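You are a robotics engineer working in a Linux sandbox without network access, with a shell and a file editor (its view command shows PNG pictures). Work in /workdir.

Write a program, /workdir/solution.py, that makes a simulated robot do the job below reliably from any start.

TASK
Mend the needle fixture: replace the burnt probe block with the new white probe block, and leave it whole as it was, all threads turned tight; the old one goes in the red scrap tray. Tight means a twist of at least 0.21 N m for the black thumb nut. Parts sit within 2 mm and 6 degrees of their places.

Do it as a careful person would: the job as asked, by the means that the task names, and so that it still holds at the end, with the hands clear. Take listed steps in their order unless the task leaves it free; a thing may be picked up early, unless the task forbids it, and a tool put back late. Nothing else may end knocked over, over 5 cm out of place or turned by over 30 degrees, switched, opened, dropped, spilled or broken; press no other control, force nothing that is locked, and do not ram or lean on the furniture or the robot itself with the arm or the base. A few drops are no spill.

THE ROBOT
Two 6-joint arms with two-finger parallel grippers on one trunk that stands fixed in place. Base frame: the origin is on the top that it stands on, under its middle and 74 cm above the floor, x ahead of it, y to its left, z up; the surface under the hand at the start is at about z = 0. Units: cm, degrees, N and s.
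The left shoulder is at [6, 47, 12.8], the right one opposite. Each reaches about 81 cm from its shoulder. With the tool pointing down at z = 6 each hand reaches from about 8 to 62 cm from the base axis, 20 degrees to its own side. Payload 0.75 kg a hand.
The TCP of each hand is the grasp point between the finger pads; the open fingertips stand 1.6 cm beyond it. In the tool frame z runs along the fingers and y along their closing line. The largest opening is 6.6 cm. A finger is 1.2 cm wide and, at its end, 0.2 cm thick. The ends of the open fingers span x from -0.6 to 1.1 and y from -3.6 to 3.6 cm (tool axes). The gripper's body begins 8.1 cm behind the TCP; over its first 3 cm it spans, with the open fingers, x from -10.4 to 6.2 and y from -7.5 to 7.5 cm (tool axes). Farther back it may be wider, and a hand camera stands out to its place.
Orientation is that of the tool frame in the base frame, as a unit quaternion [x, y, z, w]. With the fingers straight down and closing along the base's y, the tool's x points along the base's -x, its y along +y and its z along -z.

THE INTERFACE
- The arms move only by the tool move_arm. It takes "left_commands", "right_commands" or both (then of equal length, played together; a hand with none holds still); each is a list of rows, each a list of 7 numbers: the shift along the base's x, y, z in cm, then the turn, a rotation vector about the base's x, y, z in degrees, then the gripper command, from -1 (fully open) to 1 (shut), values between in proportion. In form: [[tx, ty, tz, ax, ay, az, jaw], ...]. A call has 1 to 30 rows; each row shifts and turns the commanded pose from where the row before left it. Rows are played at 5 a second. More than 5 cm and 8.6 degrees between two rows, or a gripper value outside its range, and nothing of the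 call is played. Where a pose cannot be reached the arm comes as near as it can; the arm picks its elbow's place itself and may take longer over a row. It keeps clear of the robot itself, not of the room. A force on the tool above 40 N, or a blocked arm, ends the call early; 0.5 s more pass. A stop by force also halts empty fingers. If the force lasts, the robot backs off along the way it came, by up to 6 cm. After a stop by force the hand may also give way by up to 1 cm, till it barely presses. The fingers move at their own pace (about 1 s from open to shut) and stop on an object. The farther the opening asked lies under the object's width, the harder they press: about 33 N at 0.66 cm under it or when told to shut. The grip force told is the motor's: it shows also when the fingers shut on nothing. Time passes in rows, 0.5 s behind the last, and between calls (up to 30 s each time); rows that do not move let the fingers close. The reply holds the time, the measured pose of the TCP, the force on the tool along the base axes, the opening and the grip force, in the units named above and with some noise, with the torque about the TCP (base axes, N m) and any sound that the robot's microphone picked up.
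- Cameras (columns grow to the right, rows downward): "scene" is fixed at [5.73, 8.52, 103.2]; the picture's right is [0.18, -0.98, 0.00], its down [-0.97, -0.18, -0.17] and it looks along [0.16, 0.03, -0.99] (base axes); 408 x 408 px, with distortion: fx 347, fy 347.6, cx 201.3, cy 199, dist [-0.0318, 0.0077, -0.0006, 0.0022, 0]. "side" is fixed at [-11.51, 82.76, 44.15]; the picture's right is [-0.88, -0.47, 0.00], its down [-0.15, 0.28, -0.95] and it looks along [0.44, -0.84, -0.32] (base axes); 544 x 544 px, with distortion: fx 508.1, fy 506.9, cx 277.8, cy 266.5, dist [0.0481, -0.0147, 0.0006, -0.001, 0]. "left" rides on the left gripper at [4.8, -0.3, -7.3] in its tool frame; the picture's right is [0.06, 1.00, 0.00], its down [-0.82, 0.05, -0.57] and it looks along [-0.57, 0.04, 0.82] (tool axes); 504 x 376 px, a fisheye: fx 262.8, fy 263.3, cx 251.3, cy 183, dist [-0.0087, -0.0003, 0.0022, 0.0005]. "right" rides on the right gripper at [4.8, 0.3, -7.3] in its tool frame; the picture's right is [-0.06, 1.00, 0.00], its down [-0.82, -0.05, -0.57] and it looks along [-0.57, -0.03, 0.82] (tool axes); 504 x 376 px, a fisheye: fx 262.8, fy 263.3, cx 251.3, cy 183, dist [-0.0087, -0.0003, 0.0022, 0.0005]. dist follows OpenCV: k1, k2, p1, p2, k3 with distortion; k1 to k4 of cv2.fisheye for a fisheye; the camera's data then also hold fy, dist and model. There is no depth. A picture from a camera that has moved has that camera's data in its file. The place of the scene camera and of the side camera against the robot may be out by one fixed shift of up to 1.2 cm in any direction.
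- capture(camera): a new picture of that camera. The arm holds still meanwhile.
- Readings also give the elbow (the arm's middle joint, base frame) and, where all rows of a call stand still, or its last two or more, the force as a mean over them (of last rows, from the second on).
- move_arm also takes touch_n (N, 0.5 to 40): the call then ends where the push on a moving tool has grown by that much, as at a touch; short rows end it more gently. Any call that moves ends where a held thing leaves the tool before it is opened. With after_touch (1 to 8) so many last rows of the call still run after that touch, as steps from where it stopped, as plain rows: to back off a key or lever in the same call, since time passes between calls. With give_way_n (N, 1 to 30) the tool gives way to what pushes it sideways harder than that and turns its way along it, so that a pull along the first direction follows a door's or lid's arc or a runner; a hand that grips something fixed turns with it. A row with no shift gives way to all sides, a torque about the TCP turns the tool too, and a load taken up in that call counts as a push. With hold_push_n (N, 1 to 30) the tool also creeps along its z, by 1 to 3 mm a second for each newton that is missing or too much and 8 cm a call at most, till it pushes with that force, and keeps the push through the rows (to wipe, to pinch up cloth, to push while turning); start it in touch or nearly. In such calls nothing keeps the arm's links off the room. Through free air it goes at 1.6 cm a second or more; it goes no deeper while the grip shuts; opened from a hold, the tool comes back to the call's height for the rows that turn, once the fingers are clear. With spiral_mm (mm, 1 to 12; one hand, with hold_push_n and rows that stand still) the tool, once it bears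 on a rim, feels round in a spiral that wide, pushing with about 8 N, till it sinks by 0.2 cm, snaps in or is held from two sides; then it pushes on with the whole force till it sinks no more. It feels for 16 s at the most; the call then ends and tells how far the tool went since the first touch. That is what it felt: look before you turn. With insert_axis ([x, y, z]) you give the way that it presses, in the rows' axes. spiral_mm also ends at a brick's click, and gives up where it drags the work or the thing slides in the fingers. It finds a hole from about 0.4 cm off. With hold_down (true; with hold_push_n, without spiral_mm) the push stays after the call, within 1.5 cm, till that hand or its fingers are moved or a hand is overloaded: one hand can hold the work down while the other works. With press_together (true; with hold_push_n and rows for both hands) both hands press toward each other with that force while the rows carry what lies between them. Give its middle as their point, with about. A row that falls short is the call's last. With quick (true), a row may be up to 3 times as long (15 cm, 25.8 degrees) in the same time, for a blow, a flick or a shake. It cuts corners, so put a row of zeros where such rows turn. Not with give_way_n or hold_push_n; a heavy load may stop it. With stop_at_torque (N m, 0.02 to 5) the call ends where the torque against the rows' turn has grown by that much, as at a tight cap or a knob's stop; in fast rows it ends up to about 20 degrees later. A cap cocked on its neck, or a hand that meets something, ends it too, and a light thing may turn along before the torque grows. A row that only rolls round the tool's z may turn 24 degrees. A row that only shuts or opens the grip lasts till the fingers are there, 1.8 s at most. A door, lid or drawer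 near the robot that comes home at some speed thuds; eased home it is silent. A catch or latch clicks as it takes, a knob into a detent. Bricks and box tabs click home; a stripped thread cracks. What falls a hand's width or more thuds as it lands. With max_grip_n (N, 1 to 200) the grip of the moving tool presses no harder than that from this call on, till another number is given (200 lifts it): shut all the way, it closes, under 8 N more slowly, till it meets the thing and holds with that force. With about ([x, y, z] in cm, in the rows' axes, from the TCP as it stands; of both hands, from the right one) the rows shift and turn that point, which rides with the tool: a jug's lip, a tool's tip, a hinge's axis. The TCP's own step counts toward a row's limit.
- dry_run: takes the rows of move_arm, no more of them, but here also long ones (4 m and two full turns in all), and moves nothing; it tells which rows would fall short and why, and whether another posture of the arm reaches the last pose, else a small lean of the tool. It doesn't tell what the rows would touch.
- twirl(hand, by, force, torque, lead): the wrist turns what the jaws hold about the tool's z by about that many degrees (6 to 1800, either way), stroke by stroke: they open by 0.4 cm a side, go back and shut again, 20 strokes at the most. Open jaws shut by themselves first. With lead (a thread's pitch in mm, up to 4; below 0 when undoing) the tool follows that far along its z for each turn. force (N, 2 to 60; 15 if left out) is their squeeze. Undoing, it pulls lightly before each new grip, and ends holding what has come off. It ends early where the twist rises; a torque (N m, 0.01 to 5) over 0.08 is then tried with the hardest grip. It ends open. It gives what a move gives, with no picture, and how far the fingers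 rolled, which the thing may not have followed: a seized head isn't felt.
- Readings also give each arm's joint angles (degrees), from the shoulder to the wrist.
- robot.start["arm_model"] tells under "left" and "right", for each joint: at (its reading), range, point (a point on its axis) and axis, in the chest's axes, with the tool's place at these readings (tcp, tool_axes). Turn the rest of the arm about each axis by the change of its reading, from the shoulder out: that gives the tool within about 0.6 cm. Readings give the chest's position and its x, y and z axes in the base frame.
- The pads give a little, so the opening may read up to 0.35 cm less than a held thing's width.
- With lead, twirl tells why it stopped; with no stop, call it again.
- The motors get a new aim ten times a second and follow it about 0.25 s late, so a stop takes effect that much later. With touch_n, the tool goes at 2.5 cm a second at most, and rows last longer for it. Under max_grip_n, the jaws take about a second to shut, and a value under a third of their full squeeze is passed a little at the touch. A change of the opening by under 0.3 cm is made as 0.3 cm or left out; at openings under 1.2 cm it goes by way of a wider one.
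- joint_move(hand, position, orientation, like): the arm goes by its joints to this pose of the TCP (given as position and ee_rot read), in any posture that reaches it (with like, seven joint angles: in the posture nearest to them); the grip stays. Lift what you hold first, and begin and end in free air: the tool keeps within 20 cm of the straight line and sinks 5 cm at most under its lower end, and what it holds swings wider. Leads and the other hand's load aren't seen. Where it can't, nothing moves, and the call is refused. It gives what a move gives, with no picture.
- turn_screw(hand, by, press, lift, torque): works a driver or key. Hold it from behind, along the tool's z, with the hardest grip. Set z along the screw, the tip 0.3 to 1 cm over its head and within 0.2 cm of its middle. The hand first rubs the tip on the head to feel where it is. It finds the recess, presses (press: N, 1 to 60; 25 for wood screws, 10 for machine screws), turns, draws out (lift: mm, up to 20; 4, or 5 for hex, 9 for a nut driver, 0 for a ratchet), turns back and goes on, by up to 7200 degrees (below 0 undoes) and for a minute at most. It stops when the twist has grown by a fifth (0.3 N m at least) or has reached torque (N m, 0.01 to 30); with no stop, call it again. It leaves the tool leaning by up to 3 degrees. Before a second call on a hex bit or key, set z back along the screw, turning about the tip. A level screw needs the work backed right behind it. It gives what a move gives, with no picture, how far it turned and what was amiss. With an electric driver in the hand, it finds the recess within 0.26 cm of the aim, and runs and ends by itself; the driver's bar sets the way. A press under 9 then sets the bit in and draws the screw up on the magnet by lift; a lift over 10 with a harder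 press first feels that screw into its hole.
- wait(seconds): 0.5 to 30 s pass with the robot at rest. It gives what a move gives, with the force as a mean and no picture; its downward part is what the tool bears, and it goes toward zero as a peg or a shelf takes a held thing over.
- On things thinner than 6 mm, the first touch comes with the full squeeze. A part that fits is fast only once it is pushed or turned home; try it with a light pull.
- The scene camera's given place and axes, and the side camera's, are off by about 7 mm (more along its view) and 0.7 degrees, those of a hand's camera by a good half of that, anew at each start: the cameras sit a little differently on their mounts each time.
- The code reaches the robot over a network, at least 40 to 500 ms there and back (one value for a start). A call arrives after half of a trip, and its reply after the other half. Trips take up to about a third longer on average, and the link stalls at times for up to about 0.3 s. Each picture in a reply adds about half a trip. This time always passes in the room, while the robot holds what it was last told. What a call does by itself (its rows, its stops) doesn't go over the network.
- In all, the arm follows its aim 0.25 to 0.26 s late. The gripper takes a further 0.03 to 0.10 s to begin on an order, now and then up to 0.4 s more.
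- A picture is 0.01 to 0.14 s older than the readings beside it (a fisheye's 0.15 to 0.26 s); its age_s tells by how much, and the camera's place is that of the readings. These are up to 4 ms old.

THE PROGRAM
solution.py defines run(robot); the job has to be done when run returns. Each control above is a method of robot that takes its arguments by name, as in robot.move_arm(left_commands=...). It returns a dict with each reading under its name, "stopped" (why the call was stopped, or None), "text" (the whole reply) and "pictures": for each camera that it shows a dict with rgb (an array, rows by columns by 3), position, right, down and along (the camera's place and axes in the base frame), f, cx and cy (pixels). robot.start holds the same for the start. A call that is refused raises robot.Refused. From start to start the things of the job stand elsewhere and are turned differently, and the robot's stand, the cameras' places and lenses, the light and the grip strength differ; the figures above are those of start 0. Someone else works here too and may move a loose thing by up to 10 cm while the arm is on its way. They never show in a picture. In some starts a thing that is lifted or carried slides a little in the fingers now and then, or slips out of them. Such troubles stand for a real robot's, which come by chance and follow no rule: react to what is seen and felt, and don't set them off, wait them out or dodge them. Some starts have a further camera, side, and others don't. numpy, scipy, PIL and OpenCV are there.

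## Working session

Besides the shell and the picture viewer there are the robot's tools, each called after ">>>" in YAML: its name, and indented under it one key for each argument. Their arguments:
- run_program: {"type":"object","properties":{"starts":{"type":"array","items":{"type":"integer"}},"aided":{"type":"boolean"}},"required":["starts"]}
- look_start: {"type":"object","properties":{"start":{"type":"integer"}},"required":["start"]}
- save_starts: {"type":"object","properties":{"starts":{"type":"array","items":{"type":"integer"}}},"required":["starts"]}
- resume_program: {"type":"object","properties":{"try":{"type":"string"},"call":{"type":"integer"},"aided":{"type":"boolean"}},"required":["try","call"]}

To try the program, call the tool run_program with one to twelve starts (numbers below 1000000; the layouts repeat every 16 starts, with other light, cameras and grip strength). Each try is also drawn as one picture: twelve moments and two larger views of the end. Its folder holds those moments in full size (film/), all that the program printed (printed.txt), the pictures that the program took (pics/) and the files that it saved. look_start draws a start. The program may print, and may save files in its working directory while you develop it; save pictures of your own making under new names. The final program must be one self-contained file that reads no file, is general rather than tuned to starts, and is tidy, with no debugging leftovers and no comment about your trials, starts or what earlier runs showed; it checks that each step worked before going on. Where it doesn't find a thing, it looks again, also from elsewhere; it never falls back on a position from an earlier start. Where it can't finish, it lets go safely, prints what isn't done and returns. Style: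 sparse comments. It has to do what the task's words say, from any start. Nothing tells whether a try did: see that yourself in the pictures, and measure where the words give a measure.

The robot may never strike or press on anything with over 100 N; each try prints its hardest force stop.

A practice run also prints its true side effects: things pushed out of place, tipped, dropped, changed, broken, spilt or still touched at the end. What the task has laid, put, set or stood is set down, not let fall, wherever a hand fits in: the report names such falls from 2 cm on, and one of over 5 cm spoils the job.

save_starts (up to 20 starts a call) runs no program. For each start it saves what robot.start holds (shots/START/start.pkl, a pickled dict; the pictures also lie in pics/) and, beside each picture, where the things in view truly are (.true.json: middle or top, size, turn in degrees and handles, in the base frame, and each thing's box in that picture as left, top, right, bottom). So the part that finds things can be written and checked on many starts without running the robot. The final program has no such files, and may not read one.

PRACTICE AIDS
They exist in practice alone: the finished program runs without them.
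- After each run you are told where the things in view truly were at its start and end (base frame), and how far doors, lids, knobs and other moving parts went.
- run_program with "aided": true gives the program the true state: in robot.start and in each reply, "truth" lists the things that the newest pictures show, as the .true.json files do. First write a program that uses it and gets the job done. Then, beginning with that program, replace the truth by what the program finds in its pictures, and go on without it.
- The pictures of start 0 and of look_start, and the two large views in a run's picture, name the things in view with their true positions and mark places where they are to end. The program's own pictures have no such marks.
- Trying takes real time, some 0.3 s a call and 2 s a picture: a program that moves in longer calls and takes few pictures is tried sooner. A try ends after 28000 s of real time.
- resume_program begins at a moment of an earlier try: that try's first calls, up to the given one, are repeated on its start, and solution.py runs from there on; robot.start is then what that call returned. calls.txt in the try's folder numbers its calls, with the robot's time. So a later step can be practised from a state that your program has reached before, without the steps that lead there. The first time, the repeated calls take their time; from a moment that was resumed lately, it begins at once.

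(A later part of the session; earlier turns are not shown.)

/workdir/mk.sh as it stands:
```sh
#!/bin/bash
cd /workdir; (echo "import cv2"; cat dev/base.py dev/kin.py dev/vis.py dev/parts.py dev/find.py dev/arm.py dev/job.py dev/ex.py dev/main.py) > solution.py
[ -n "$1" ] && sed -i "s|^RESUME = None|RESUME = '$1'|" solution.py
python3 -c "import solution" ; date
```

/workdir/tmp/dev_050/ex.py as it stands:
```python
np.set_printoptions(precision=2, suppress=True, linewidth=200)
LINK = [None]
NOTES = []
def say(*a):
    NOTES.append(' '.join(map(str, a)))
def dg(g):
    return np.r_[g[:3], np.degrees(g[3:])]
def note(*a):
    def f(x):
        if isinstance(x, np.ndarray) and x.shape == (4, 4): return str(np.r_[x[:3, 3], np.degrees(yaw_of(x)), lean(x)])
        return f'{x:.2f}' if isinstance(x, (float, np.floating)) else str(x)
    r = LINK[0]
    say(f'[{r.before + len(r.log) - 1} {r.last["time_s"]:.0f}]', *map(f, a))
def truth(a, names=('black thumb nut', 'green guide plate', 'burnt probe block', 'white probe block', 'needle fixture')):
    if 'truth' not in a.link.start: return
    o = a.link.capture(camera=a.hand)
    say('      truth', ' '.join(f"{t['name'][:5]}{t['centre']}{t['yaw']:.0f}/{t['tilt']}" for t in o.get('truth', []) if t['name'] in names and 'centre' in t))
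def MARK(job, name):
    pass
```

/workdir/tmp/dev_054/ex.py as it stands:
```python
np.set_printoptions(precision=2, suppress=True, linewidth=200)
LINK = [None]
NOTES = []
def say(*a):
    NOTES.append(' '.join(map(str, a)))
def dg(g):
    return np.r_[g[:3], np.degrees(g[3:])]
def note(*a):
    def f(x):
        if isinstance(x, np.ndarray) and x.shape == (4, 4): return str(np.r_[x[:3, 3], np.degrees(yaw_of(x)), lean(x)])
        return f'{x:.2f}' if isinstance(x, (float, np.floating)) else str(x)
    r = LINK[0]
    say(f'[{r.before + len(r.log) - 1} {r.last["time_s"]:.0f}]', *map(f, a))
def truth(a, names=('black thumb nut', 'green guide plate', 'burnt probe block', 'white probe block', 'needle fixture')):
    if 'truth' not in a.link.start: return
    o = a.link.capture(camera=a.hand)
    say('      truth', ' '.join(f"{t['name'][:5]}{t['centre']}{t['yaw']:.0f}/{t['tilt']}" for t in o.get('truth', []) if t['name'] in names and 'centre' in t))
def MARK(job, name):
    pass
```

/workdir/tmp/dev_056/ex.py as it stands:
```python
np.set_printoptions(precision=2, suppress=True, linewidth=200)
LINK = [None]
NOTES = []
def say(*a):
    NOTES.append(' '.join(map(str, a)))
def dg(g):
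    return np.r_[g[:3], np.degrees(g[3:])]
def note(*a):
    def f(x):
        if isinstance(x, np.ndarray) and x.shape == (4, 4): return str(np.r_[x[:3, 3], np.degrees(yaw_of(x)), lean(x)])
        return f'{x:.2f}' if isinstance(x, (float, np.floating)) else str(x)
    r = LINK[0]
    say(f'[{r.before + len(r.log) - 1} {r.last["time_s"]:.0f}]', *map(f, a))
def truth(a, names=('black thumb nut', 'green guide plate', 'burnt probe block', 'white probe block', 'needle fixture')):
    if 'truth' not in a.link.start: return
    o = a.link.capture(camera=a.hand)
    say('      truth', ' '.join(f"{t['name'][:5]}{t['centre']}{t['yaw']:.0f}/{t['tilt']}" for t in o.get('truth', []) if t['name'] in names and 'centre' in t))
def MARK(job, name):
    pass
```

View /workdir/tmp/sym.png

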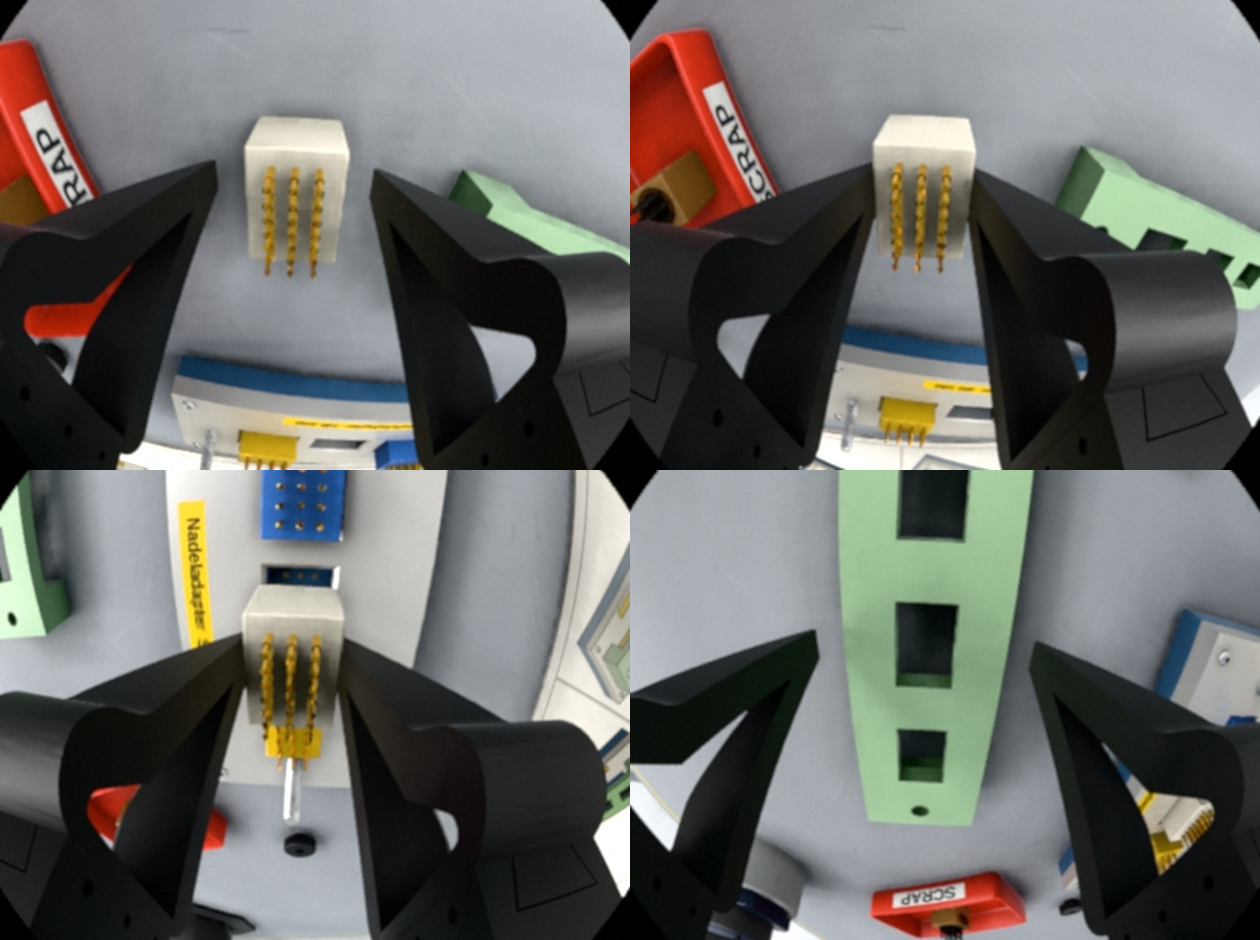

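View /workdir/runs/057_start283/film.png

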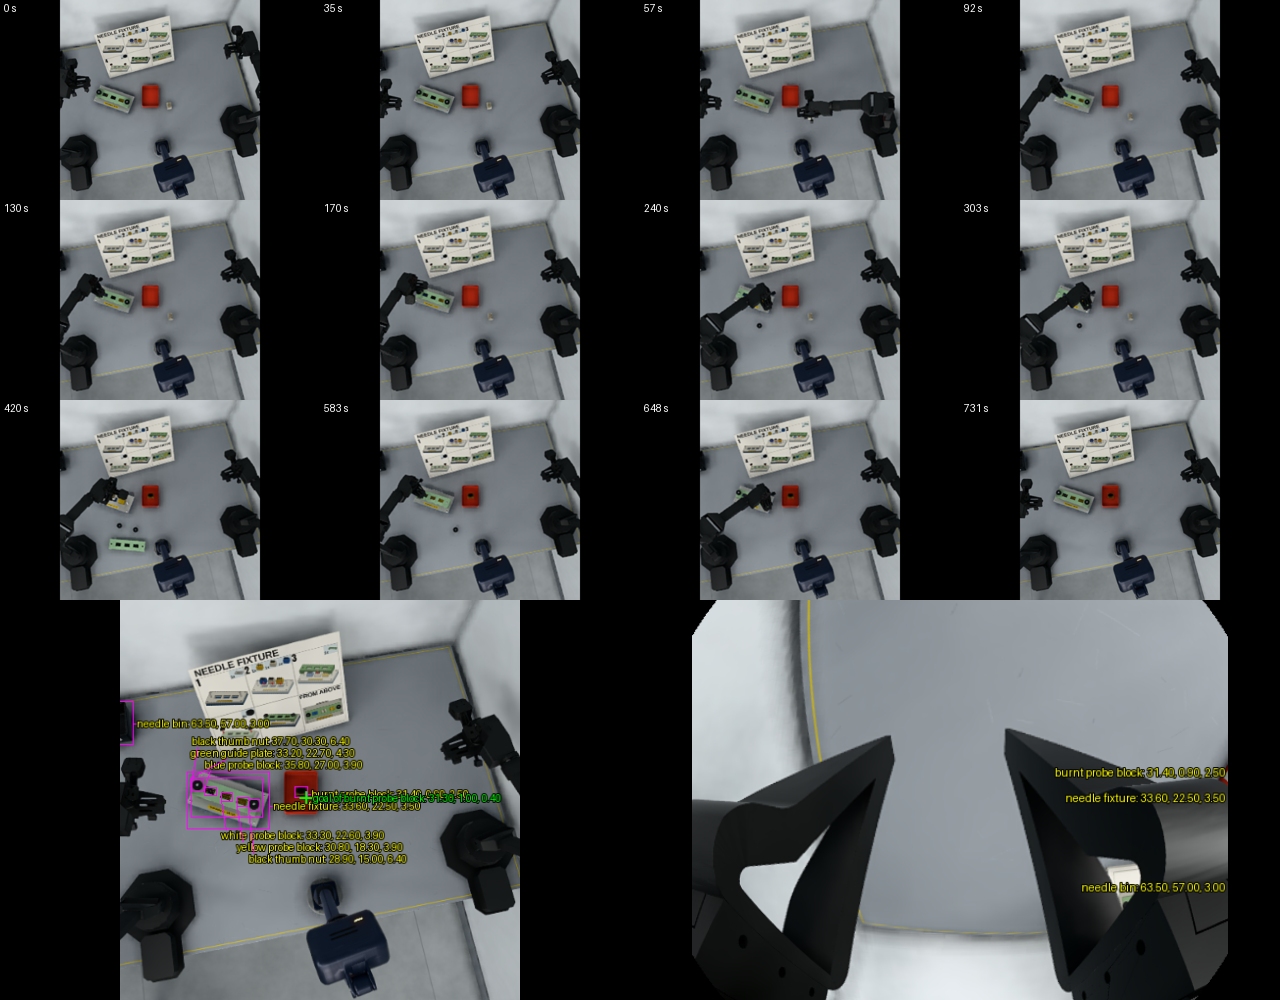

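>>> run_program:
  starts: [303,304,305,306,308,309,310,311,312,313,314,315]

```text
start 303: the program ran to its end; ended at 725 s after 404 calls; force stops 0; side effects: none; picture: runs/058_start303/film.png
truly, at the start (base frame, cm): needle fixture middle [34.4, -3.1, 3.5], turned -94.0 degrees; blue probe block middle [34.3, 2.0, 3.9], turned -94.0 degrees; white probe block middle [4.7, -11.4, 2.1], turned -160.0 degrees; yellow probe block middle [33.7, -8.0, 3.9], turned -94.0 degrees; green guide plate middle [34.0, -3.0, 4.3], turned -94.0 degrees; black thumb nut middle [34.6, 5.8, 6.4], turned -94.0 degrees; black thumb nut middle [33.5, -11.8, 6.4], turned -94.0 degrees; burnt probe block middle [34.0, -3.0, 3.9], turned -94.0 degrees; red scrap tray top [17.8, -6.1, 0.4], turned -121.0 degrees; red scrap tray middle [17.8, -6.1, 1.4], turned -121.0 degrees; fixture leaflet middle [60.7, -2.9, 13.3], turned -89.0 degrees
truly, at the end (base frame, cm): needle fixture middle [34.2, -2.9, 3.5], turned -93.0 degrees; blue probe block middle [34.1, 2.1, 3.9], turned -93.0 degrees; white probe block middle [33.9, -2.9, 3.9], turned -93.0 degrees; yellow probe block middle [33.6, -7.9, 3.9], turned -93.0 degrees; green guide plate middle [33.9, -2.8, 4.3], turned -93.0 degrees; black thumb nut middle [34.3, 5.9, 6.4], turned 1.0 degrees; black thumb nut middle [33.5, -11.7, 6.4], turned 28.0 degrees; burnt probe block middle [17.6, -6.3, 2.5], turned -122.0 degrees; red scrap tray top [17.9, -6.1, 0.4], turned -121.0 degrees; needle bin middle [63.5, 42.0, 3.0], turned -90.0 degrees; red scrap tray middle [17.9, -6.1, 1.4], turned -121.0 degrees
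nut tightened to 0.37 N m as read
nut tightened to 0.37 N m as read
The fixture is mended.

start 304: the program ran to its end; ended at 771 s after 466 calls; force stops 0; side effects: none; picture: runs/058_start304/film.png
truly, at the start (base frame, cm): needle fixture middle [28.0, 20.5, 3.5], turned -90.0 degrees; blue probe block middle [27.7, 25.5, 3.9], turned -90.0 degrees; white probe block middle [20.7, 0.4, 2.1], turned -17.0 degrees; yellow probe block middle [27.7, 15.5, 3.9], turned -90.0 degrees; green guide plate middle [27.7, 20.5, 4.3], turned -90.0 degrees; black thumb nut middle [27.7, 29.3, 6.4], turned -90.0 degrees; black thumb nut middle [27.7, 11.7, 6.4], turned -90.0 degrees; burnt probe block middle [27.7, 20.5, 3.9], turned -90.0 degrees; red scrap tray top [21.9, -22.4, 0.4], turned -136.0 degrees; fixture leaflet middle [51.0, 3.0, 13.3], turned -94.0 degrees; red scrap tray middle [21.9, -22.4, 1.4], turned -136.0 degrees
truly, at the end (base frame, cm): needle fixture middle [27.2, 20.6, 3.5], turned -92.0 degrees; blue probe block middle [27.0, 25.7, 3.9], turned -92.0 degrees; white probe block middle [26.8, 20.7, 3.9], turned -93.0 degrees; yellow probe block middle [26.6, 15.7, 3.9], turned -92.0 degrees; green guide plate middle [26.7, 20.7, 4.3], turned -92.0 degrees; black thumb nut middle [27.1, 29.5, 6.4], turned 88.0 degrees; black thumb nut middle [26.5, 11.9, 6.4], turned -26.0 degrees; burnt probe block middle [21.6, -22.7, 2.5], turned -136.0 degrees; red scrap tray top [21.9, -22.4, 0.4], turned -136.0 degrees; red scrap tray middle [21.9, -22.4, 1.4], turned -136.0 degrees; needle bin middle [58.5, 57.0, 3.0], turned -90.0 degrees
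nut tightened to 0.46 N m as read
nut tightened to 0.39 N m as read
The fixture is mended.

start 305: the program ran to its end; ended at 729 s after 443 calls; force stops 0; side effects: none; picture: runs/058_start305/film.png
truly, at the start (base frame, cm): needle fixture middle [35.0, 8.2, 3.5], turned -101.0 degrees; blue probe block middle [35.5, 13.2, 3.9], turned -101.0 degrees; white probe block middle [13.5, -23.6, 2.1], turned -180.0 degrees; yellow probe block middle [33.7, 3.4, 3.9], turned -101.0 degrees; green guide plate middle [34.6, 8.3, 4.3], turned -101.0 degrees; black thumb nut middle [36.2, 16.9, 6.4], turned -101.0 degrees; black thumb nut middle [33.0, -0.4, 6.4], turned -101.0 degrees; burnt probe block middle [34.6, 8.3, 3.9], turned -101.0 degrees; red scrap tray top [17.7, -8.1, 0.4], turned -162.0 degrees; red scrap tray middle [17.7, -8.1, 1.4], turned -162.0 degrees; fixture leaflet middle [59.4, -4.6, 13.3], turned -90.0 degrees
truly, at the end (base frame, cm): needle fixture middle [34.9, 8.3, 3.5], turned -101.0 degrees; blue probe block middle [35.6, 13.2, 3.9], turned -101.0 degrees; white probe block middle [34.6, 8.4, 3.9], turned 78.0 degrees; yellow probe block middle [33.6, 3.4, 3.9], turned -101.0 degrees; green guide plate middle [34.6, 8.4, 4.3], turned -101.0 degrees; black thumb nut middle [36.3, 17.0, 6.4], turned 35.0 degrees; black thumb nut middle [32.9, -0.3, 6.4], turned -50.0 degrees; burnt probe block middle [17.7, -8.5, 2.5], turned -72.0 degrees; red scrap tray top [17.7, -8.1, 0.4], turned -162.0 degrees; needle bin middle [63.5, 52.0, 3.0], turned -90.0 degrees; red scrap tray middle [17.7, -8.1, 1.4], turned -162.0 degrees
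nut tightened to 0.45 N m as read
nut tightened to 0.37 N m as read
The fixture is mended.

start 306: the program ran to its end; ended at 763 s after 452 calls; force stops 0; side effects: none; picture: runs/058_start306/film.png
truly, at the start (base frame, cm): needle fixture middle [31.6, 3.8, 3.5], turned -90.0 degrees; blue probe block middle [31.3, 8.8, 3.9], turned -90.0 degrees; white probe block middle [24.2, -23.4, 2.1], turned 140.0 degrees; yellow probe block middle [31.3, -1.2, 3.9], turned -90.0 degrees; green guide plate middle [31.3, 3.8, 4.3], turned -90.0 degrees; black thumb nut middle [31.3, 12.6, 6.4], turned -90.0 degrees; black thumb nut middle [31.3, -5.0, 6.4], turned -90.0 degrees; burnt probe block middle [31.3, 3.8, 3.9], turned -90.0 degrees; red scrap tray top [13.7, -6.3, 0.4], turned -112.0 degrees; fixture leaflet middle [55.7, -12.8, 13.3], turned -106.0 degrees; red scrap tray middle [13.7, -6.3, 1.4], turned -112.0 degrees
truly, at the end (base frame, cm): needle fixture middle [31.3, 3.7, 3.5], turned -92.0 degrees; blue probe block middle [31.1, 8.7, 3.9], turned -92.0 degrees; white probe block middle [30.9, 3.7, 3.9], turned 88.0 degrees; yellow probe block middle [30.8, -1.3, 3.9], turned -92.0 degrees; green guide plate middle [30.9, 3.6, 4.3], turned -92.0 degrees; black thumb nut middle [31.2, 12.5, 6.4], turned -1.0 degrees; black thumb nut middle [30.7, -5.1, 6.4], turned 52.0 degrees; burnt probe block middle [13.6, -6.2, 2.5], turned -22.0 degrees; red scrap tray top [13.7, -6.3, 0.4], turned -112.0 degrees; needle bin middle [63.5, 42.0, 3.0], turned -90.0 degrees; fixture leaflet middle [55.7, -12.8, 13.3], turned -106.0 degrees; red scrap tray middle [13.7, -6.3, 1.4], turned -112.0 degrees
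nut tightened to 0.39 N m as read
nut tightened to 0.45 N m as read
The fixture is mended.

start 308: the program ran to its end; ended at 817 s after 426 calls; force stops 0; side effects: none; picture: runs/058_start308/film.png
truly, at the start (base frame, cm): needle fixture middle [33.9, 5.7, 3.5], turned -92.0 degrees; blue probe block middle [33.8, 10.7, 3.9], turned -92.0 degrees; white probe block middle [26.6, -15.9, 2.1], turned -54.0 degrees; yellow probe block middle [33.4, 0.8, 3.9], turned -92.0 degrees; green guide plate middle [33.6, 5.8, 4.3], turned -92.0 degrees; black thumb nut middle [34.0, 14.5, 6.4], turned -92.0 degrees; black thumb nut middle [33.2, -3.0, 6.4], turned -92.0 degrees; burnt probe block middle [33.6, 5.8, 3.9], turned -92.0 degrees; red scrap tray top [19.1, -2.9, 0.4], turned 69.0 degrees; fixture leaflet middle [53.8, 6.8, 13.3], turned -88.0 degrees; red scrap tray middle [19.1, -2.9, 1.4], turned 69.0 degrees
truly, at the end (base frame, cm): needle fixture middle [33.7, 5.8, 3.5], turned -92.0 degrees; blue probe block middle [33.5, 10.8, 3.9], turned -92.0 degrees; white probe block middle [33.3, 5.8, 3.9], turned -92.0 degrees; yellow probe block middle [33.1, 0.8, 3.9], turned -92.0 degrees; green guide plate middle [33.3, 5.9, 4.3], turned -92.0 degrees; black thumb nut middle [33.6, 14.6, 6.4], turned 38.0 degrees; black thumb nut middle [33.0, -3.0, 6.4], turned 66.0 degrees; burnt probe block middle [19.2, -2.8, 2.5], turned -111.0 degrees; red scrap tray top [19.1, -2.9, 0.4], turned 69.0 degrees; needle bin middle [63.5, 47.0, 3.0], turned -90.0 degrees; red scrap tray middle [19.1, -2.9, 1.4], turned 69.0 degrees; fixture leaflet middle [53.8, 6.8, 13.3], turned -88.0 degrees
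nut tightened to 0.38 N m as read
nut tightened to 0.38 N m as read
The fixture is mended.

start 309: the program ran to its end; ended at 784 s after 454 calls; force stops 0; side effects: none; picture: runs/058_start309/film.png
truly, at the start (base frame, cm): needle fixture middle [34.2, 1.5, 3.5], turned -98.0 degrees; blue probe block middle [34.5, 6.5, 3.9], turned -98.0 degrees; white probe block middle [32.5, -21.9, 2.1], turned 46.0 degrees; yellow probe block middle [33.1, -3.4, 3.9], turned -98.0 degrees; green guide plate middle [33.8, 1.5, 4.3], turned -98.0 degrees; black thumb nut middle [35.0, 10.3, 6.4], turned -98.0 degrees; black thumb nut middle [32.6, -7.2, 6.4], turned -98.0 degrees; burnt probe block middle [33.8, 1.5, 3.9], turned -98.0 degrees; red scrap tray top [15.9, -15.3, 0.4], turned -125.0 degrees; fixture leaflet middle [54.7, -8.0, 13.3], turned -89.0 degrees; red scrap tray middle [15.9, -15.3, 1.4], turned -125.0 degrees; needle bin middle [58.5, 42.0, 3.0], turned -90.0 degrees
truly, at the end (base frame, cm): needle fixture middle [33.8, 1.5, 3.5], turned -98.0 degrees; blue probe block middle [34.1, 6.5, 3.9], turned -98.0 degrees; white probe block middle [33.5, 1.6, 3.9], turned 82.0 degrees; yellow probe block middle [32.8, -3.4, 3.9], turned -98.0 degrees; green guide plate middle [33.4, 1.6, 4.3], turned -98.0 degrees; black thumb nut middle [34.6, 10.3, 6.4], turned 98.0 degrees; black thumb nut middle [32.3, -7.1, 6.4], turned 37.0 degrees; burnt probe block middle [16.0, -15.9, 2.5], turned -35.0 degrees; red scrap tray top [16.0, -15.3, 0.4], turned -125.0 degrees; needle bin middle [58.5, 42.0, 3.0], turned -90.0 degrees; red scrap tray middle [16.0, -15.3, 1.4], turned -125.0 degrees; fixture leaflet middle [54.7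, -8.0, 13.3], turned -89.0 degrees
nut tightened to 0.45 N m as read
nut tightened to 0.47 N m as read
The fixture is mended.

start 310: the program ran to its end; ended at 770 s after 445 calls; force stops 0; side effects: none; picture: runs/058_start310/film.png
truly, at the start (base frame, cm): needle fixture middle [22.2, 13.4, 3.5], turned -104.0 degrees; blue probe block middle [23.0, 18.3, 3.9], turned -104.0 degrees; white probe block middle [26.6, -12.3, 2.1], turned 66.0 degrees; yellow probe block middle [20.6, 8.6, 3.9], turned -104.0 degrees; green guide plate middle [21.8, 13.5, 4.3], turned -104.0 degrees; black thumb nut middle [23.9, 22.0, 6.4], turned -104.0 degrees; black thumb nut middle [19.8, 4.9, 6.4], turned -104.0 degrees; burnt probe block middle [21.8, 13.5, 3.9], turned -104.0 degrees; red scrap tray top [10.0, -13.9, 0.4], turned 94.0 degrees; fixture leaflet middle [46.1, -9.8, 13.3], turned -78.0 degrees; red scrap tray middle [10.0, -13.9, 1.4], turned 94.0 degrees; needle bin middle [58.5, 47.0, 3.0], turned -90.0 degrees
truly, at the end (base frame, cm): needle fixture middle [22.0, 13.6, 3.5], turned -102.0 degrees; blue probe block middle [22.7, 18.5, 3.9], turned -102.0 degrees; white probe block middle [21.6, 13.6, 3.9], turned 77.0 degrees; yellow probe block middle [20.5, 8.8, 3.9], turned -102.0 degrees; green guide plate middle [21.6, 13.7, 4.3], turned -103.0 degrees; black thumb nut middle [23.5, 22.2, 6.4], turned 147.0 degrees; black thumb nut middle [19.7, 5.1, 6.4], turned -22.0 degrees; burnt probe block middle [10.1, -15.8, 2.5], turned -86.0 degrees; red scrap tray top [10.0, -13.9, 0.4], turned 94.0 degrees; needle bin middle [58.5, 47.0, 3.0], turned -90.0 degrees; fixture leaflet middle [46.1, -9.8, 13.3],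 turned -78.0 degrees; red scrap tray middle [10.0, -13.9, 1.4], turned 94.0 degrees
nut tightened to 0.40 N m as read
nut tightened to 0.38 N m as read
The fixture is mended.

start 311: the program ran to its end; ended at 779 s after 456 calls; force stops 0; side effects: none; picture: runs/058_start311/film.png
truly, at the start (base frame, cm): needle fixture middle [36.6, 2.5, 3.5], turned -85.0 degrees; blue probe block middle [35.8, 7.4, 3.9], turned -85.0 degrees; white probe block middle [26.5, -13.2, 2.1], turned 135.0 degrees; yellow probe block middle [36.7, -2.5, 3.9], turned -85.0 degrees; green guide plate middle [36.3, 2.5, 4.3], turned -85.0 degrees; black thumb nut middle [35.4, 11.2, 6.4], turned -85.0 degrees; black thumb nut middle [37.1, -6.3, 6.4], turned -85.0 degrees; burnt probe block middle [36.3, 2.5, 3.9], turned -85.0 degrees; red scrap tray top [14.3, 0.5, 0.4], turned -13.0 degrees; fixture leaflet middle [60.1, -8.8, 13.3], turned -89.0 degrees; red scrap tray middle [14.3, 0.5, 1.4], turned -13.0 degrees
truly, at the end (base frame, cm): needle fixture middle [36.3, 2.3, 3.5], turned -87.0 degrees; blue probe block middle [35.7, 7.2, 3.9], turned -87.0 degrees; white probe block middle [36.0, 2.3, 3.9], turned 93.0 degrees; yellow probe block middle [36.2, -2.7, 3.9], turned -87.0 degrees; green guide plate middle [35.9, 2.3, 4.3], turned -87.0 degrees; black thumb nut middle [35.6, 11.0, 6.4], turned 64.0 degrees; black thumb nut middle [36.3, -6.5, 6.4], turned 46.0 degrees; burnt probe block middle [15.6, 0.3, 2.5], turned -13.0 degrees; red scrap tray top [14.3, 0.5, 0.4], turned -13.0 degrees; needle bin middle [63.5, 52.0, 3.0], turned -90.0 degrees
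nut tightened to 0.47 N m as read
nut tightened to 0.39 N m as read
The fixture is mended.

start 312: the program ran to its end; ended at 722 s after 409 calls; force stops 0; side effects: none; picture: runs/058_start312/film.png
truly, at the start (base frame, cm): needle fixture middle [35.8, 15.1, 3.5], turned -102.0 degrees; blue probe block middle [36.5, 20.1, 3.9], turned -102.0 degrees; white probe block middle [20.4, -5.5, 2.1], turned -49.0 degrees; yellow probe block middle [34.3, 10.3, 3.9], turned -102.0 degrees; green guide plate middle [35.4, 15.2, 4.3], turned -102.0 degrees; black thumb nut middle [37.3, 23.8, 6.4], turned -102.0 degrees; black thumb nut middle [33.5, 6.6, 6.4], turned -102.0 degrees; burnt probe block middle [35.4, 15.2, 3.9], turned -102.0 degrees; red scrap tray top [15.8, 8.2, 0.4], turned 94.0 degrees; red scrap tray middle [15.8, 8.2, 1.4], turned 94.0 degrees; fixture leaflet middle [56.9, 6.4, 13.3], turned -85.0 degrees; needle bin middle [63.5, 57.0, 3.0], turned -90.0 degrees
truly, at the end (base frame, cm): needle fixture middle [35.3, 15.4, 3.5], turned -101.0 degrees; blue probe block middle [35.9, 20.3, 3.9], turned -101.0 degrees; white probe block middle [34.9, 15.4, 3.9], turned -101.0 degrees; yellow probe block middle [33.9, 10.5, 3.9], turned -101.0 degrees; green guide plate middle [35.0, 15.4, 4.3], turned -101.0 degrees; black thumb nut middle [36.7, 24.0, 6.4], turned 88.0 degrees; black thumb nut middle [33.2, 6.8, 6.4], turned -124.0 degrees; burnt probe block middle [16.0, 8.0, 2.5], turned -86.0 degrees; red scrap tray top [15.8, 8.2, 0.4], turned 94.0 degrees; red scrap tray middle [15.8, 8.2, 1.4], turned 94.0 degrees; needle bin middle [63.5, 57.0, 3.0], turned -90.0 degrees
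nut tightened to 0.42 N m as read
nut tightened to 0.49 N m as read
The fixture is mended.

start 313: the program ran to its end; ended at 752 s after 441 calls; force stops 0; side effects: none; picture: runs/058_start313/film.png
truly, at the start (base frame, cm): needle fixture middle [27.1, 15.4, 3.5], turned -56.0 degrees; blue probe block middle [24.0, 19.4, 3.9], turned -56.0 degrees; white probe block middle [27.7, -7.4, 2.1], turned -104.0 degrees; yellow probe block middle [29.6, 11.1, 3.9], turned -56.0 degrees; green guide plate middle [26.8, 15.2, 4.3], turned -56.0 degrees; black thumb nut middle [21.9, 22.5, 6.4], turned -56.0 degrees; black thumb nut middle [31.8, 7.9, 6.4], turned -56.0 degrees; burnt probe block middle [26.8, 15.2, 3.9], turned -56.0 degrees; red scrap tray top [15.5, -12.6, 0.4], turned -141.0 degrees; red scrap tray middle [15.5, -12.6, 1.4], turned -141.0 degrees; fixture leaflet middle [51.7, 8.4, 13.3], turned -94.0 degrees
truly, at the end (base frame, cm): needle fixture middle [26.8, 15.4, 3.5], turned -54.0 degrees; blue probe block middle [23.6, 19.2, 3.9], turned -54.0 degrees; white probe block middle [26.5, 15.2, 3.9], turned -55.0 degrees; yellow probe block middle [29.4, 11.1, 3.9], turned -54.0 degrees; green guide plate middle [26.6, 15.1, 4.3], turned -54.0 degrees; black thumb nut middle [21.4, 22.3, 6.4], turned 132.0 degrees; black thumb nut middle [31.7, 8.0, 6.4], turned 26.0 degrees; burnt probe block middle [15.1, -13.1, 2.5], turned -141.0 degrees; red scrap tray top [15.5, -12.6, 0.4], turned -141.0 degrees; needle bin middle [58.5, 57.0, 3.0], turned -90.0 degrees; red scrap tray middle [15.5, -12.6, 1.4], turned -141.0 degrees; fixture leaflet middle [51.7, 8.4, 13.3], turned -94.0 degrees
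nut tightened to 0.39 N m as read
nut tightened to 0.41 N m as read
The fixture is mended.

start 314: the program ran to its end; ended at 448 s after 272 calls; force stops 0; side effects: none; picture: runs/058_start314/film.png
truly, at the start (base frame, cm): needle fixture middle [35.7, 10.3, 3.5], turned -92.0 degrees; blue probe block middle [35.6, 15.3, 3.9], turned -92.0 degrees; white probe block middle [11.8, -27.7, 2.1], turned -170.0 degrees; yellow probe block middle [35.2, 5.3, 3.9], turned -92.0 degrees; green guide plate middle [35.4, 10.3, 4.3], turned -92.0 degrees; black thumb nut middle [35.8, 19.1, 6.4], turned -92.0 degrees; black thumb nut middle [35.0, 1.5, 6.4], turned -92.0 degrees; burnt probe block middle [35.4, 10.3, 3.9], turned -92.0 degrees; red scrap tray top [26.7, -16.2, 0.4], turned -9.0 degrees; red scrap tray middle [26.7, -16.2, 1.4], turned -9.0 degrees; fixture leaflet middle [55.0, 4.6, 13.3], turned -85.0 degrees
truly, at the end (base frame, cm): needle fixture middle [35.7, 10.3, 3.5], turned -92.0 degrees; blue probe block middle [35.6, 15.3, 3.9], turned -92.0 degrees; white probe block middle [15.0, -6.6, 2.1], turned 175.0 degrees; yellow probe block middle [35.2, 5.3, 3.9], turned -92.0 degrees; green guide plate middle [11.9, 19.2, 1.3], turned -92.0 degrees; black thumb nut middle [29.7, 31.2, 0.8], turned -125.0 degrees; black thumb nut middle [20.3, 5.5, 0.8], turned -104.0 degrees; burnt probe block middle [22.8, 21.1, 2.1], turned -93.0 degrees; red scrap tray top [26.7, -16.2, 0.4], turned -9.0 degrees; red scrap tray middle [26.7, -16.2, 1.4], turned -9.0 degrees; needle bin middle [63.5, 47.0, 3.0], turned -90.0 degrees
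the hand has come down on something
the hand has come down on something
the hand has come down on something
the hand has come down on something
the hand has come down on something
the hand has come down on something
Not done: scrap the burnt block, fit the white block, put the plate back, tighten a nut, tighten a nut

start 315: the program ran to its end; ended at 729 s after 442 calls; force stops 0; side effects: none; picture: runs/058_start315/film.png
truly, at the start (base frame, cm): needle fixture middle [33.7, 22.3, 3.5], turned -120.0 degrees; blue probe block middle [35.9, 26.8, 3.9], turned -120.0 degrees; white probe block middle [23.5, -8.8, 2.1], turned -4.0 degrees; yellow probe block middle [30.9, 18.2, 3.9], turned -120.0 degrees; green guide plate middle [33.4, 22.5, 4.3], turned -120.0 degrees; black thumb nut middle [37.9, 30.1, 6.4], turned -120.0 degrees; black thumb nut middle [29.0, 14.9, 6.4], turned -120.0 degrees; burnt probe block middle [33.4, 22.5, 3.9], turned -120.0 degrees; red scrap tray top [31.3, 1.0, 0.4], turned -10.0 degrees; needle bin middle [63.5, 57.0, 3.0], turned -90.0 degrees
truly, at the end (base frame, cm): needle fixture middle [33.6, 22.4, 3.5], turned -120.0 degrees; blue probe block middle [35.8, 27.0, 3.9], turned -120.0 degrees; white probe block middle [33.4, 22.6, 3.9], turned -120.0 degrees; yellow probe block middle [30.9, 18.3, 3.9], turned -120.0 degrees; green guide plate middle [33.4, 22.6, 4.3], turned -119.0 degrees; black thumb nut middle [37.7, 30.3, 6.4], turned -166.0 degrees; black thumb nut middle [29.0, 15.0, 6.4], turned -30.0 degrees; burnt probe block middle [31.4, 0.9, 2.5], turned -100.0 degrees; red scrap tray top [31.3, 1.0, 0.4], turned -10.0 degrees; needle bin middle [63.5, 57.0, 3.0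], turned -90.0 degrees; red scrap tray middle [31.3, 1.0, 1.4], turned -10.0 degrees
the white block is out of reach
nut tightened to 0.38 N m as read
nut tightened to 0.37 N m as read
The fixture is mended.
```

View /workdir/runs/058_start314/film.png

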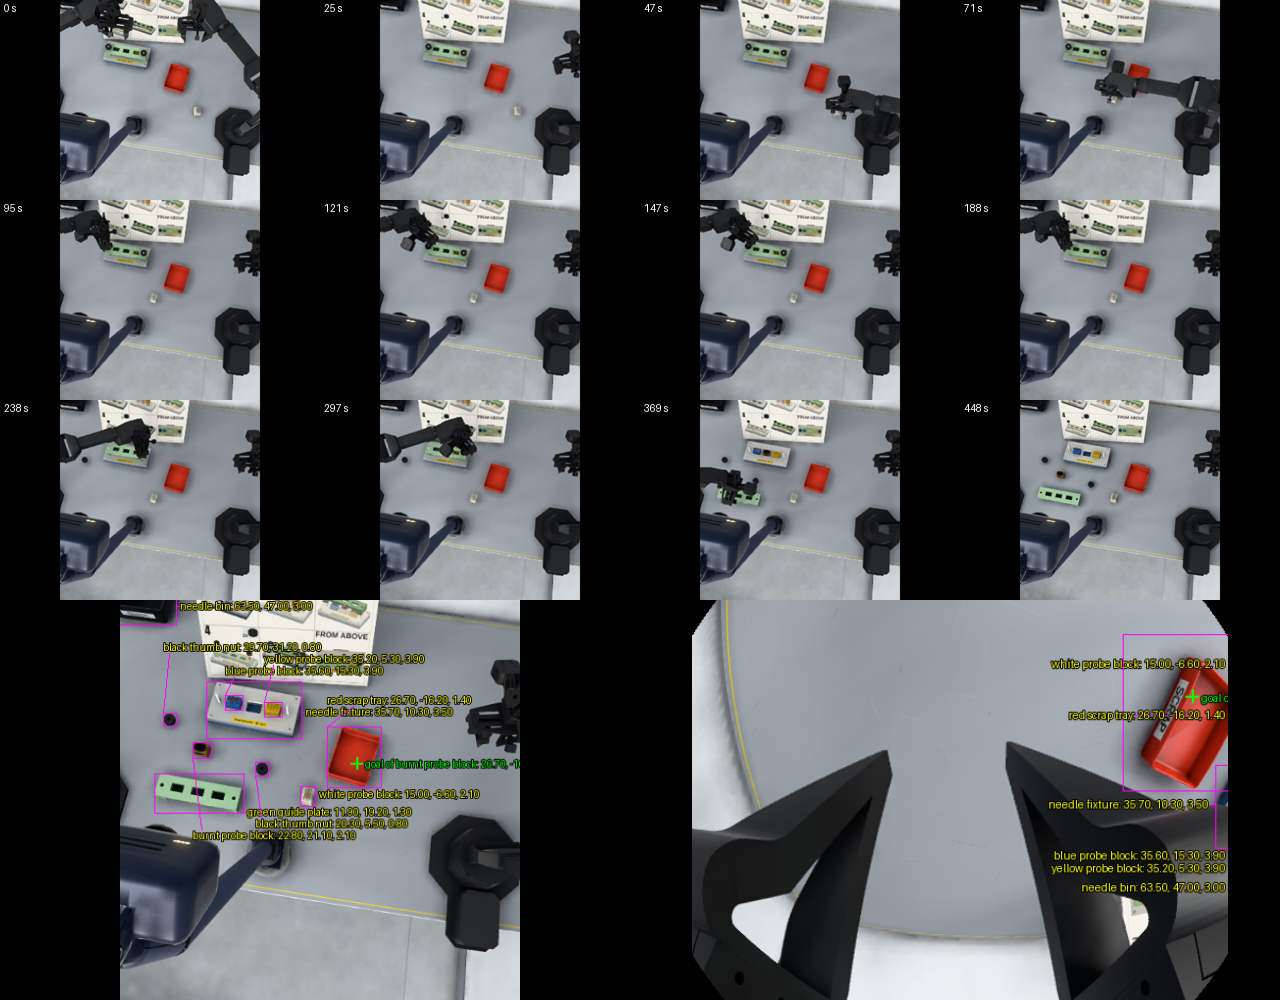

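```bash
cd /workdir; ls runs/058_start314 runs/058_start314/pics | tail -50 | tr '\n' ' '; wc -l runs/058_start314/calls.txt; sed -n 205,275p runs/058_start314/calls.txt | cut -c1-220; cat tmp/mont.py
```

```text
209_left.json 209_left.png 211_left.json 211_left.png 218_left.json 218_left.png 222_left.json 222_left.png 224_left.json 224_left.png 226_left.json 226_left.png 237_left.json 237_left.png 239_left.json 239_left.png 249_left.json 249_left.png 252_left.json 252_left.png 254_left.json 254_left.png 258_left.json 258_left.png 266_left.json 266_left.png 269_left.json 269_left.png 273_left.json 273_left.png 275_left.json 275_left.png 278_left.json 278_left.png 280_left.json 280_left.png 283_left.json 283_left.png 286_left.json 286_left.png 289_left.json 289_left.png 291_left.json 291_left.png 294_left.json 294_left.png 296_left.json 296_left.png 299_left.json 299_left.png 272 runs/058_start314/calls.txt
205 360.9 s move_arm
206 362.1 s move_arm
207 364.6 s move_arm
208 365.8 s move_arm
209 367.0 s move_arm
210 368.2 s move_arm
211 369.4 s move_arm
212 369.5 s capture
213 370.8 s move_arm
214 373.9 s move_arm
215 373.9 s capture
216 375.8 s move_arm
217 375.9 s capture
218 377.3 s move_arm
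219 378.5 s move_arm
220 379.7 s move_arm
221 379.8 s capture
222 381.2 s move_arm
223 382.4 s move_arm
224 383.6 s move_arm
225 384.8 s move_arm
226 386.2 s move_arm
227 387.6 s move_arm
228 388.9 s move_arm
229 388.9 s capture
230 392.2 s move_arm
231 392.2 s capture
232 394.0 s move_arm
233 395.2 s move_arm
234 397.4 s move_arm
235 397.5 s capture
236 399.7 s move_arm
237 399.8 s capture
238 401.2 s move_arm
239 403.4 s move_arm
240 403.5 s capture
241 405.7 s move_arm
242 405.8 s capture
243 407.2 s move_arm
244 409.4 s move_arm
245 409.5 s capture
246 411.8 s move_arm
247 411.9 s capture
248 413.2 s move_arm
249 415.4 s move_arm
250 415.5 s capture
251 417.9 s move_arm
252 418.0 s capture
253 419.4 s move_arm
254 421.6 s move_arm
255 421.6 s capture
256 423.9 s move_arm
257 424.0 s capture
258 425.3 s move_arm
259 427.6 s move_arm
260 427.6 s capture
261 430.3 s move_arm
262 431.7 s move_arm
263 433.4 s move_arm
264 435.0 s move_arm
265 436.6 s move_arm
266 439.0 s move_arm
267 440.2 s move_arm
268 441.4 s move_arm
269 442.6 s move_arm
270 443.9 s move_arm
271 445.1 s move_arm
272 448.3 s move_arm
import sys,glob
from PIL import Image, ImageDraw
run=sys.argv[1]; ns=sys.argv[2:]
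W=Image.new('RGB',(504*3,376*((len(ns)+2)//3)))
for i,n in enumerate(ns):
    f=glob.glob(f'/workdir/runs/{run}/pics/{int(n):03d}_*.png')[0]
    im=Image.open(f).convert('RGB'); im.thumbnail((504,376)); ImageDraw.Draw(im).text((5,5),n,fill=(255,255,0)); W.paste(im,((i%3)*504,(i//3)*376))
W.save('/workdir/tmp/a.png')
```

```bash
cd /workdir && python3 tmp/mont.py 058_start314 254 258 266 269 273 275 && grep -n "^STOP\|^RESUME\|^DROPS\|^CROWD\|^COCK\|^HUG\|^WASH\|^SLIPS" dev/*.py; ./mk.sh; grep -n "^STOP" solution.py
```

```text
dev/job.py:5:WASHED_OUT = 235
dev/main.py:1:RESUME = None
dev/main.py:3:DROPS = False
dev/main.py:4:CROWD = False
dev/main.py:5:SLIPS = None
dev/main.py:65:COCK = False
dev/main.py:104:HUG = False
dev/main.py:144:WASH = False
dev/main.py:145:STOP = 99
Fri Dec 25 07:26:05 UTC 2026
2049:STOP = 99
```

View /workdir/tmp/a.png

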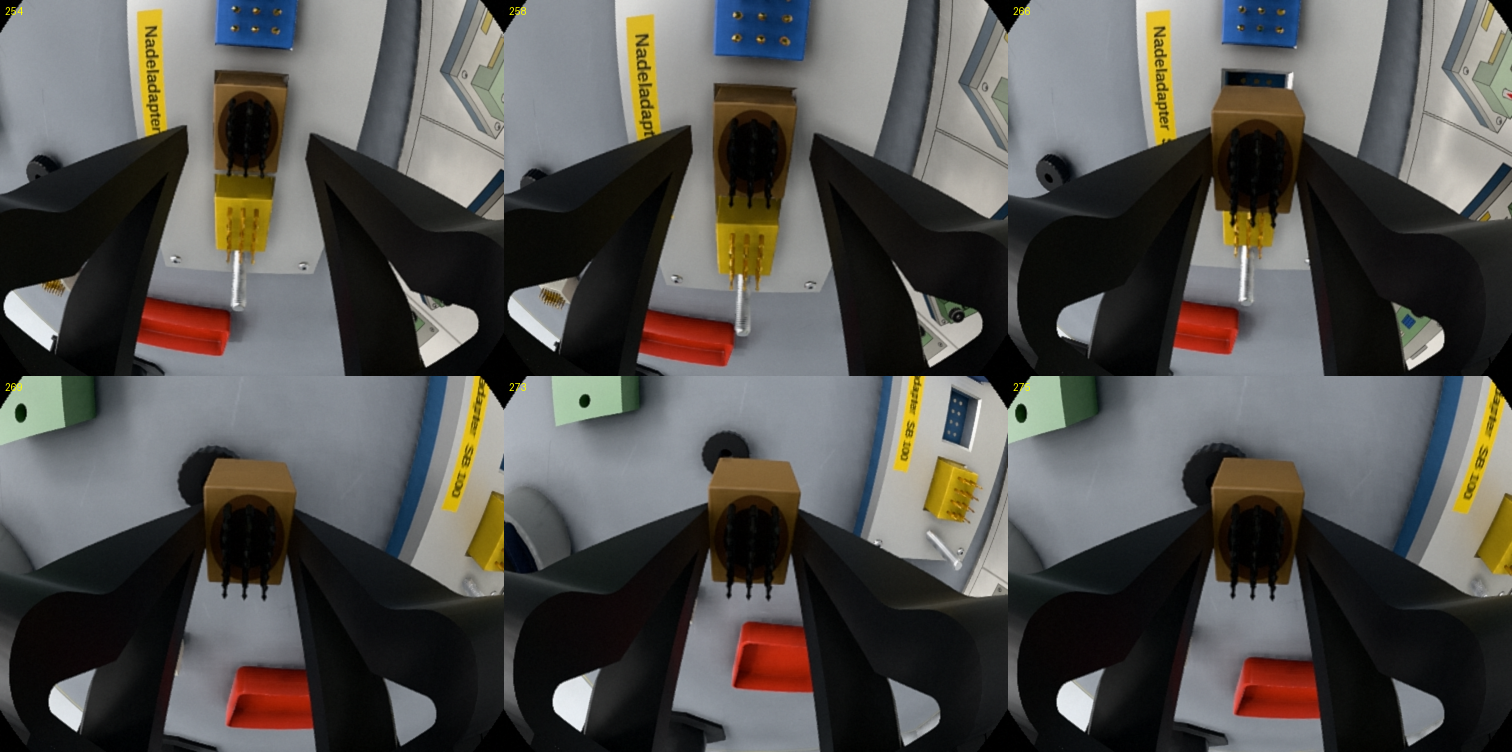

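>>> run_program:
  starts: [314]
  aided: true

```text
start 314: the program ran to its end; ended at 766 s after 478 calls; force stops 0; side effects: none; picture: runs/059_start314/film.png
truly, at the start (base frame, cm): needle fixture middle [35.7, 10.3, 3.5], turned -92.0 degrees; blue probe block middle [35.6, 15.3, 3.9], turned -92.0 degrees; white probe block middle [11.8, -27.7, 2.1], turned -170.0 degrees; yellow probe block middle [35.2, 5.3, 3.9], turned -92.0 degrees; green guide plate middle [35.4, 10.3, 4.3], turned -92.0 degrees; black thumb nut middle [35.8, 19.1, 6.4], turned -92.0 degrees; black thumb nut middle [35.0, 1.5, 6.4], turned -92.0 degrees; burnt probe block middle [35.4, 10.3, 3.9], turned -92.0 degrees; red scrap tray top [26.7, -16.2, 0.4], turned -9.0 degrees; red scrap tray middle [26.7, -16.2, 1.4], turned -9.0 degrees; fixture leaflet middle [55.0, 4.6, 13.3], turned -85.0 degrees
truly, at the end (base frame, cm): needle fixture middle [35.4, 10.3, 3.5], turned -92.0 degrees; blue probe block middle [35.2, 15.4, 3.9], turned -92.0 degrees; white probe block middle [35.0, 10.4, 3.9], turned 88.0 degrees; yellow probe block middle [34.9, 5.4, 3.9], turned -92.0 degrees; green guide plate middle [35.0, 10.3, 4.3], turned -92.0 degrees; black thumb nut middle [35.3, 19.2, 6.4], turned 77.0 degrees; black thumb nut middle [34.8, 1.6, 6.4], turned -129.0 degrees; burnt probe block middle [26.6, -16.2, 2.5], turned -99.0 degrees; red scrap tray top [26.7, -16.2, 0.4], turned -9.0 degrees; red scrap tray middle [26.7, -16.2, 1.4], turned -9.0 degrees; needle bin middle [63.5, 47.0, 3.0], turned -90.0 degrees
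nut tightened to 0.43 N m as read
nut tightened to 0.40 N m as read
ALL DONE [35.5 10.2] [ 26.6 -16.3] [35.2 10.3]
```

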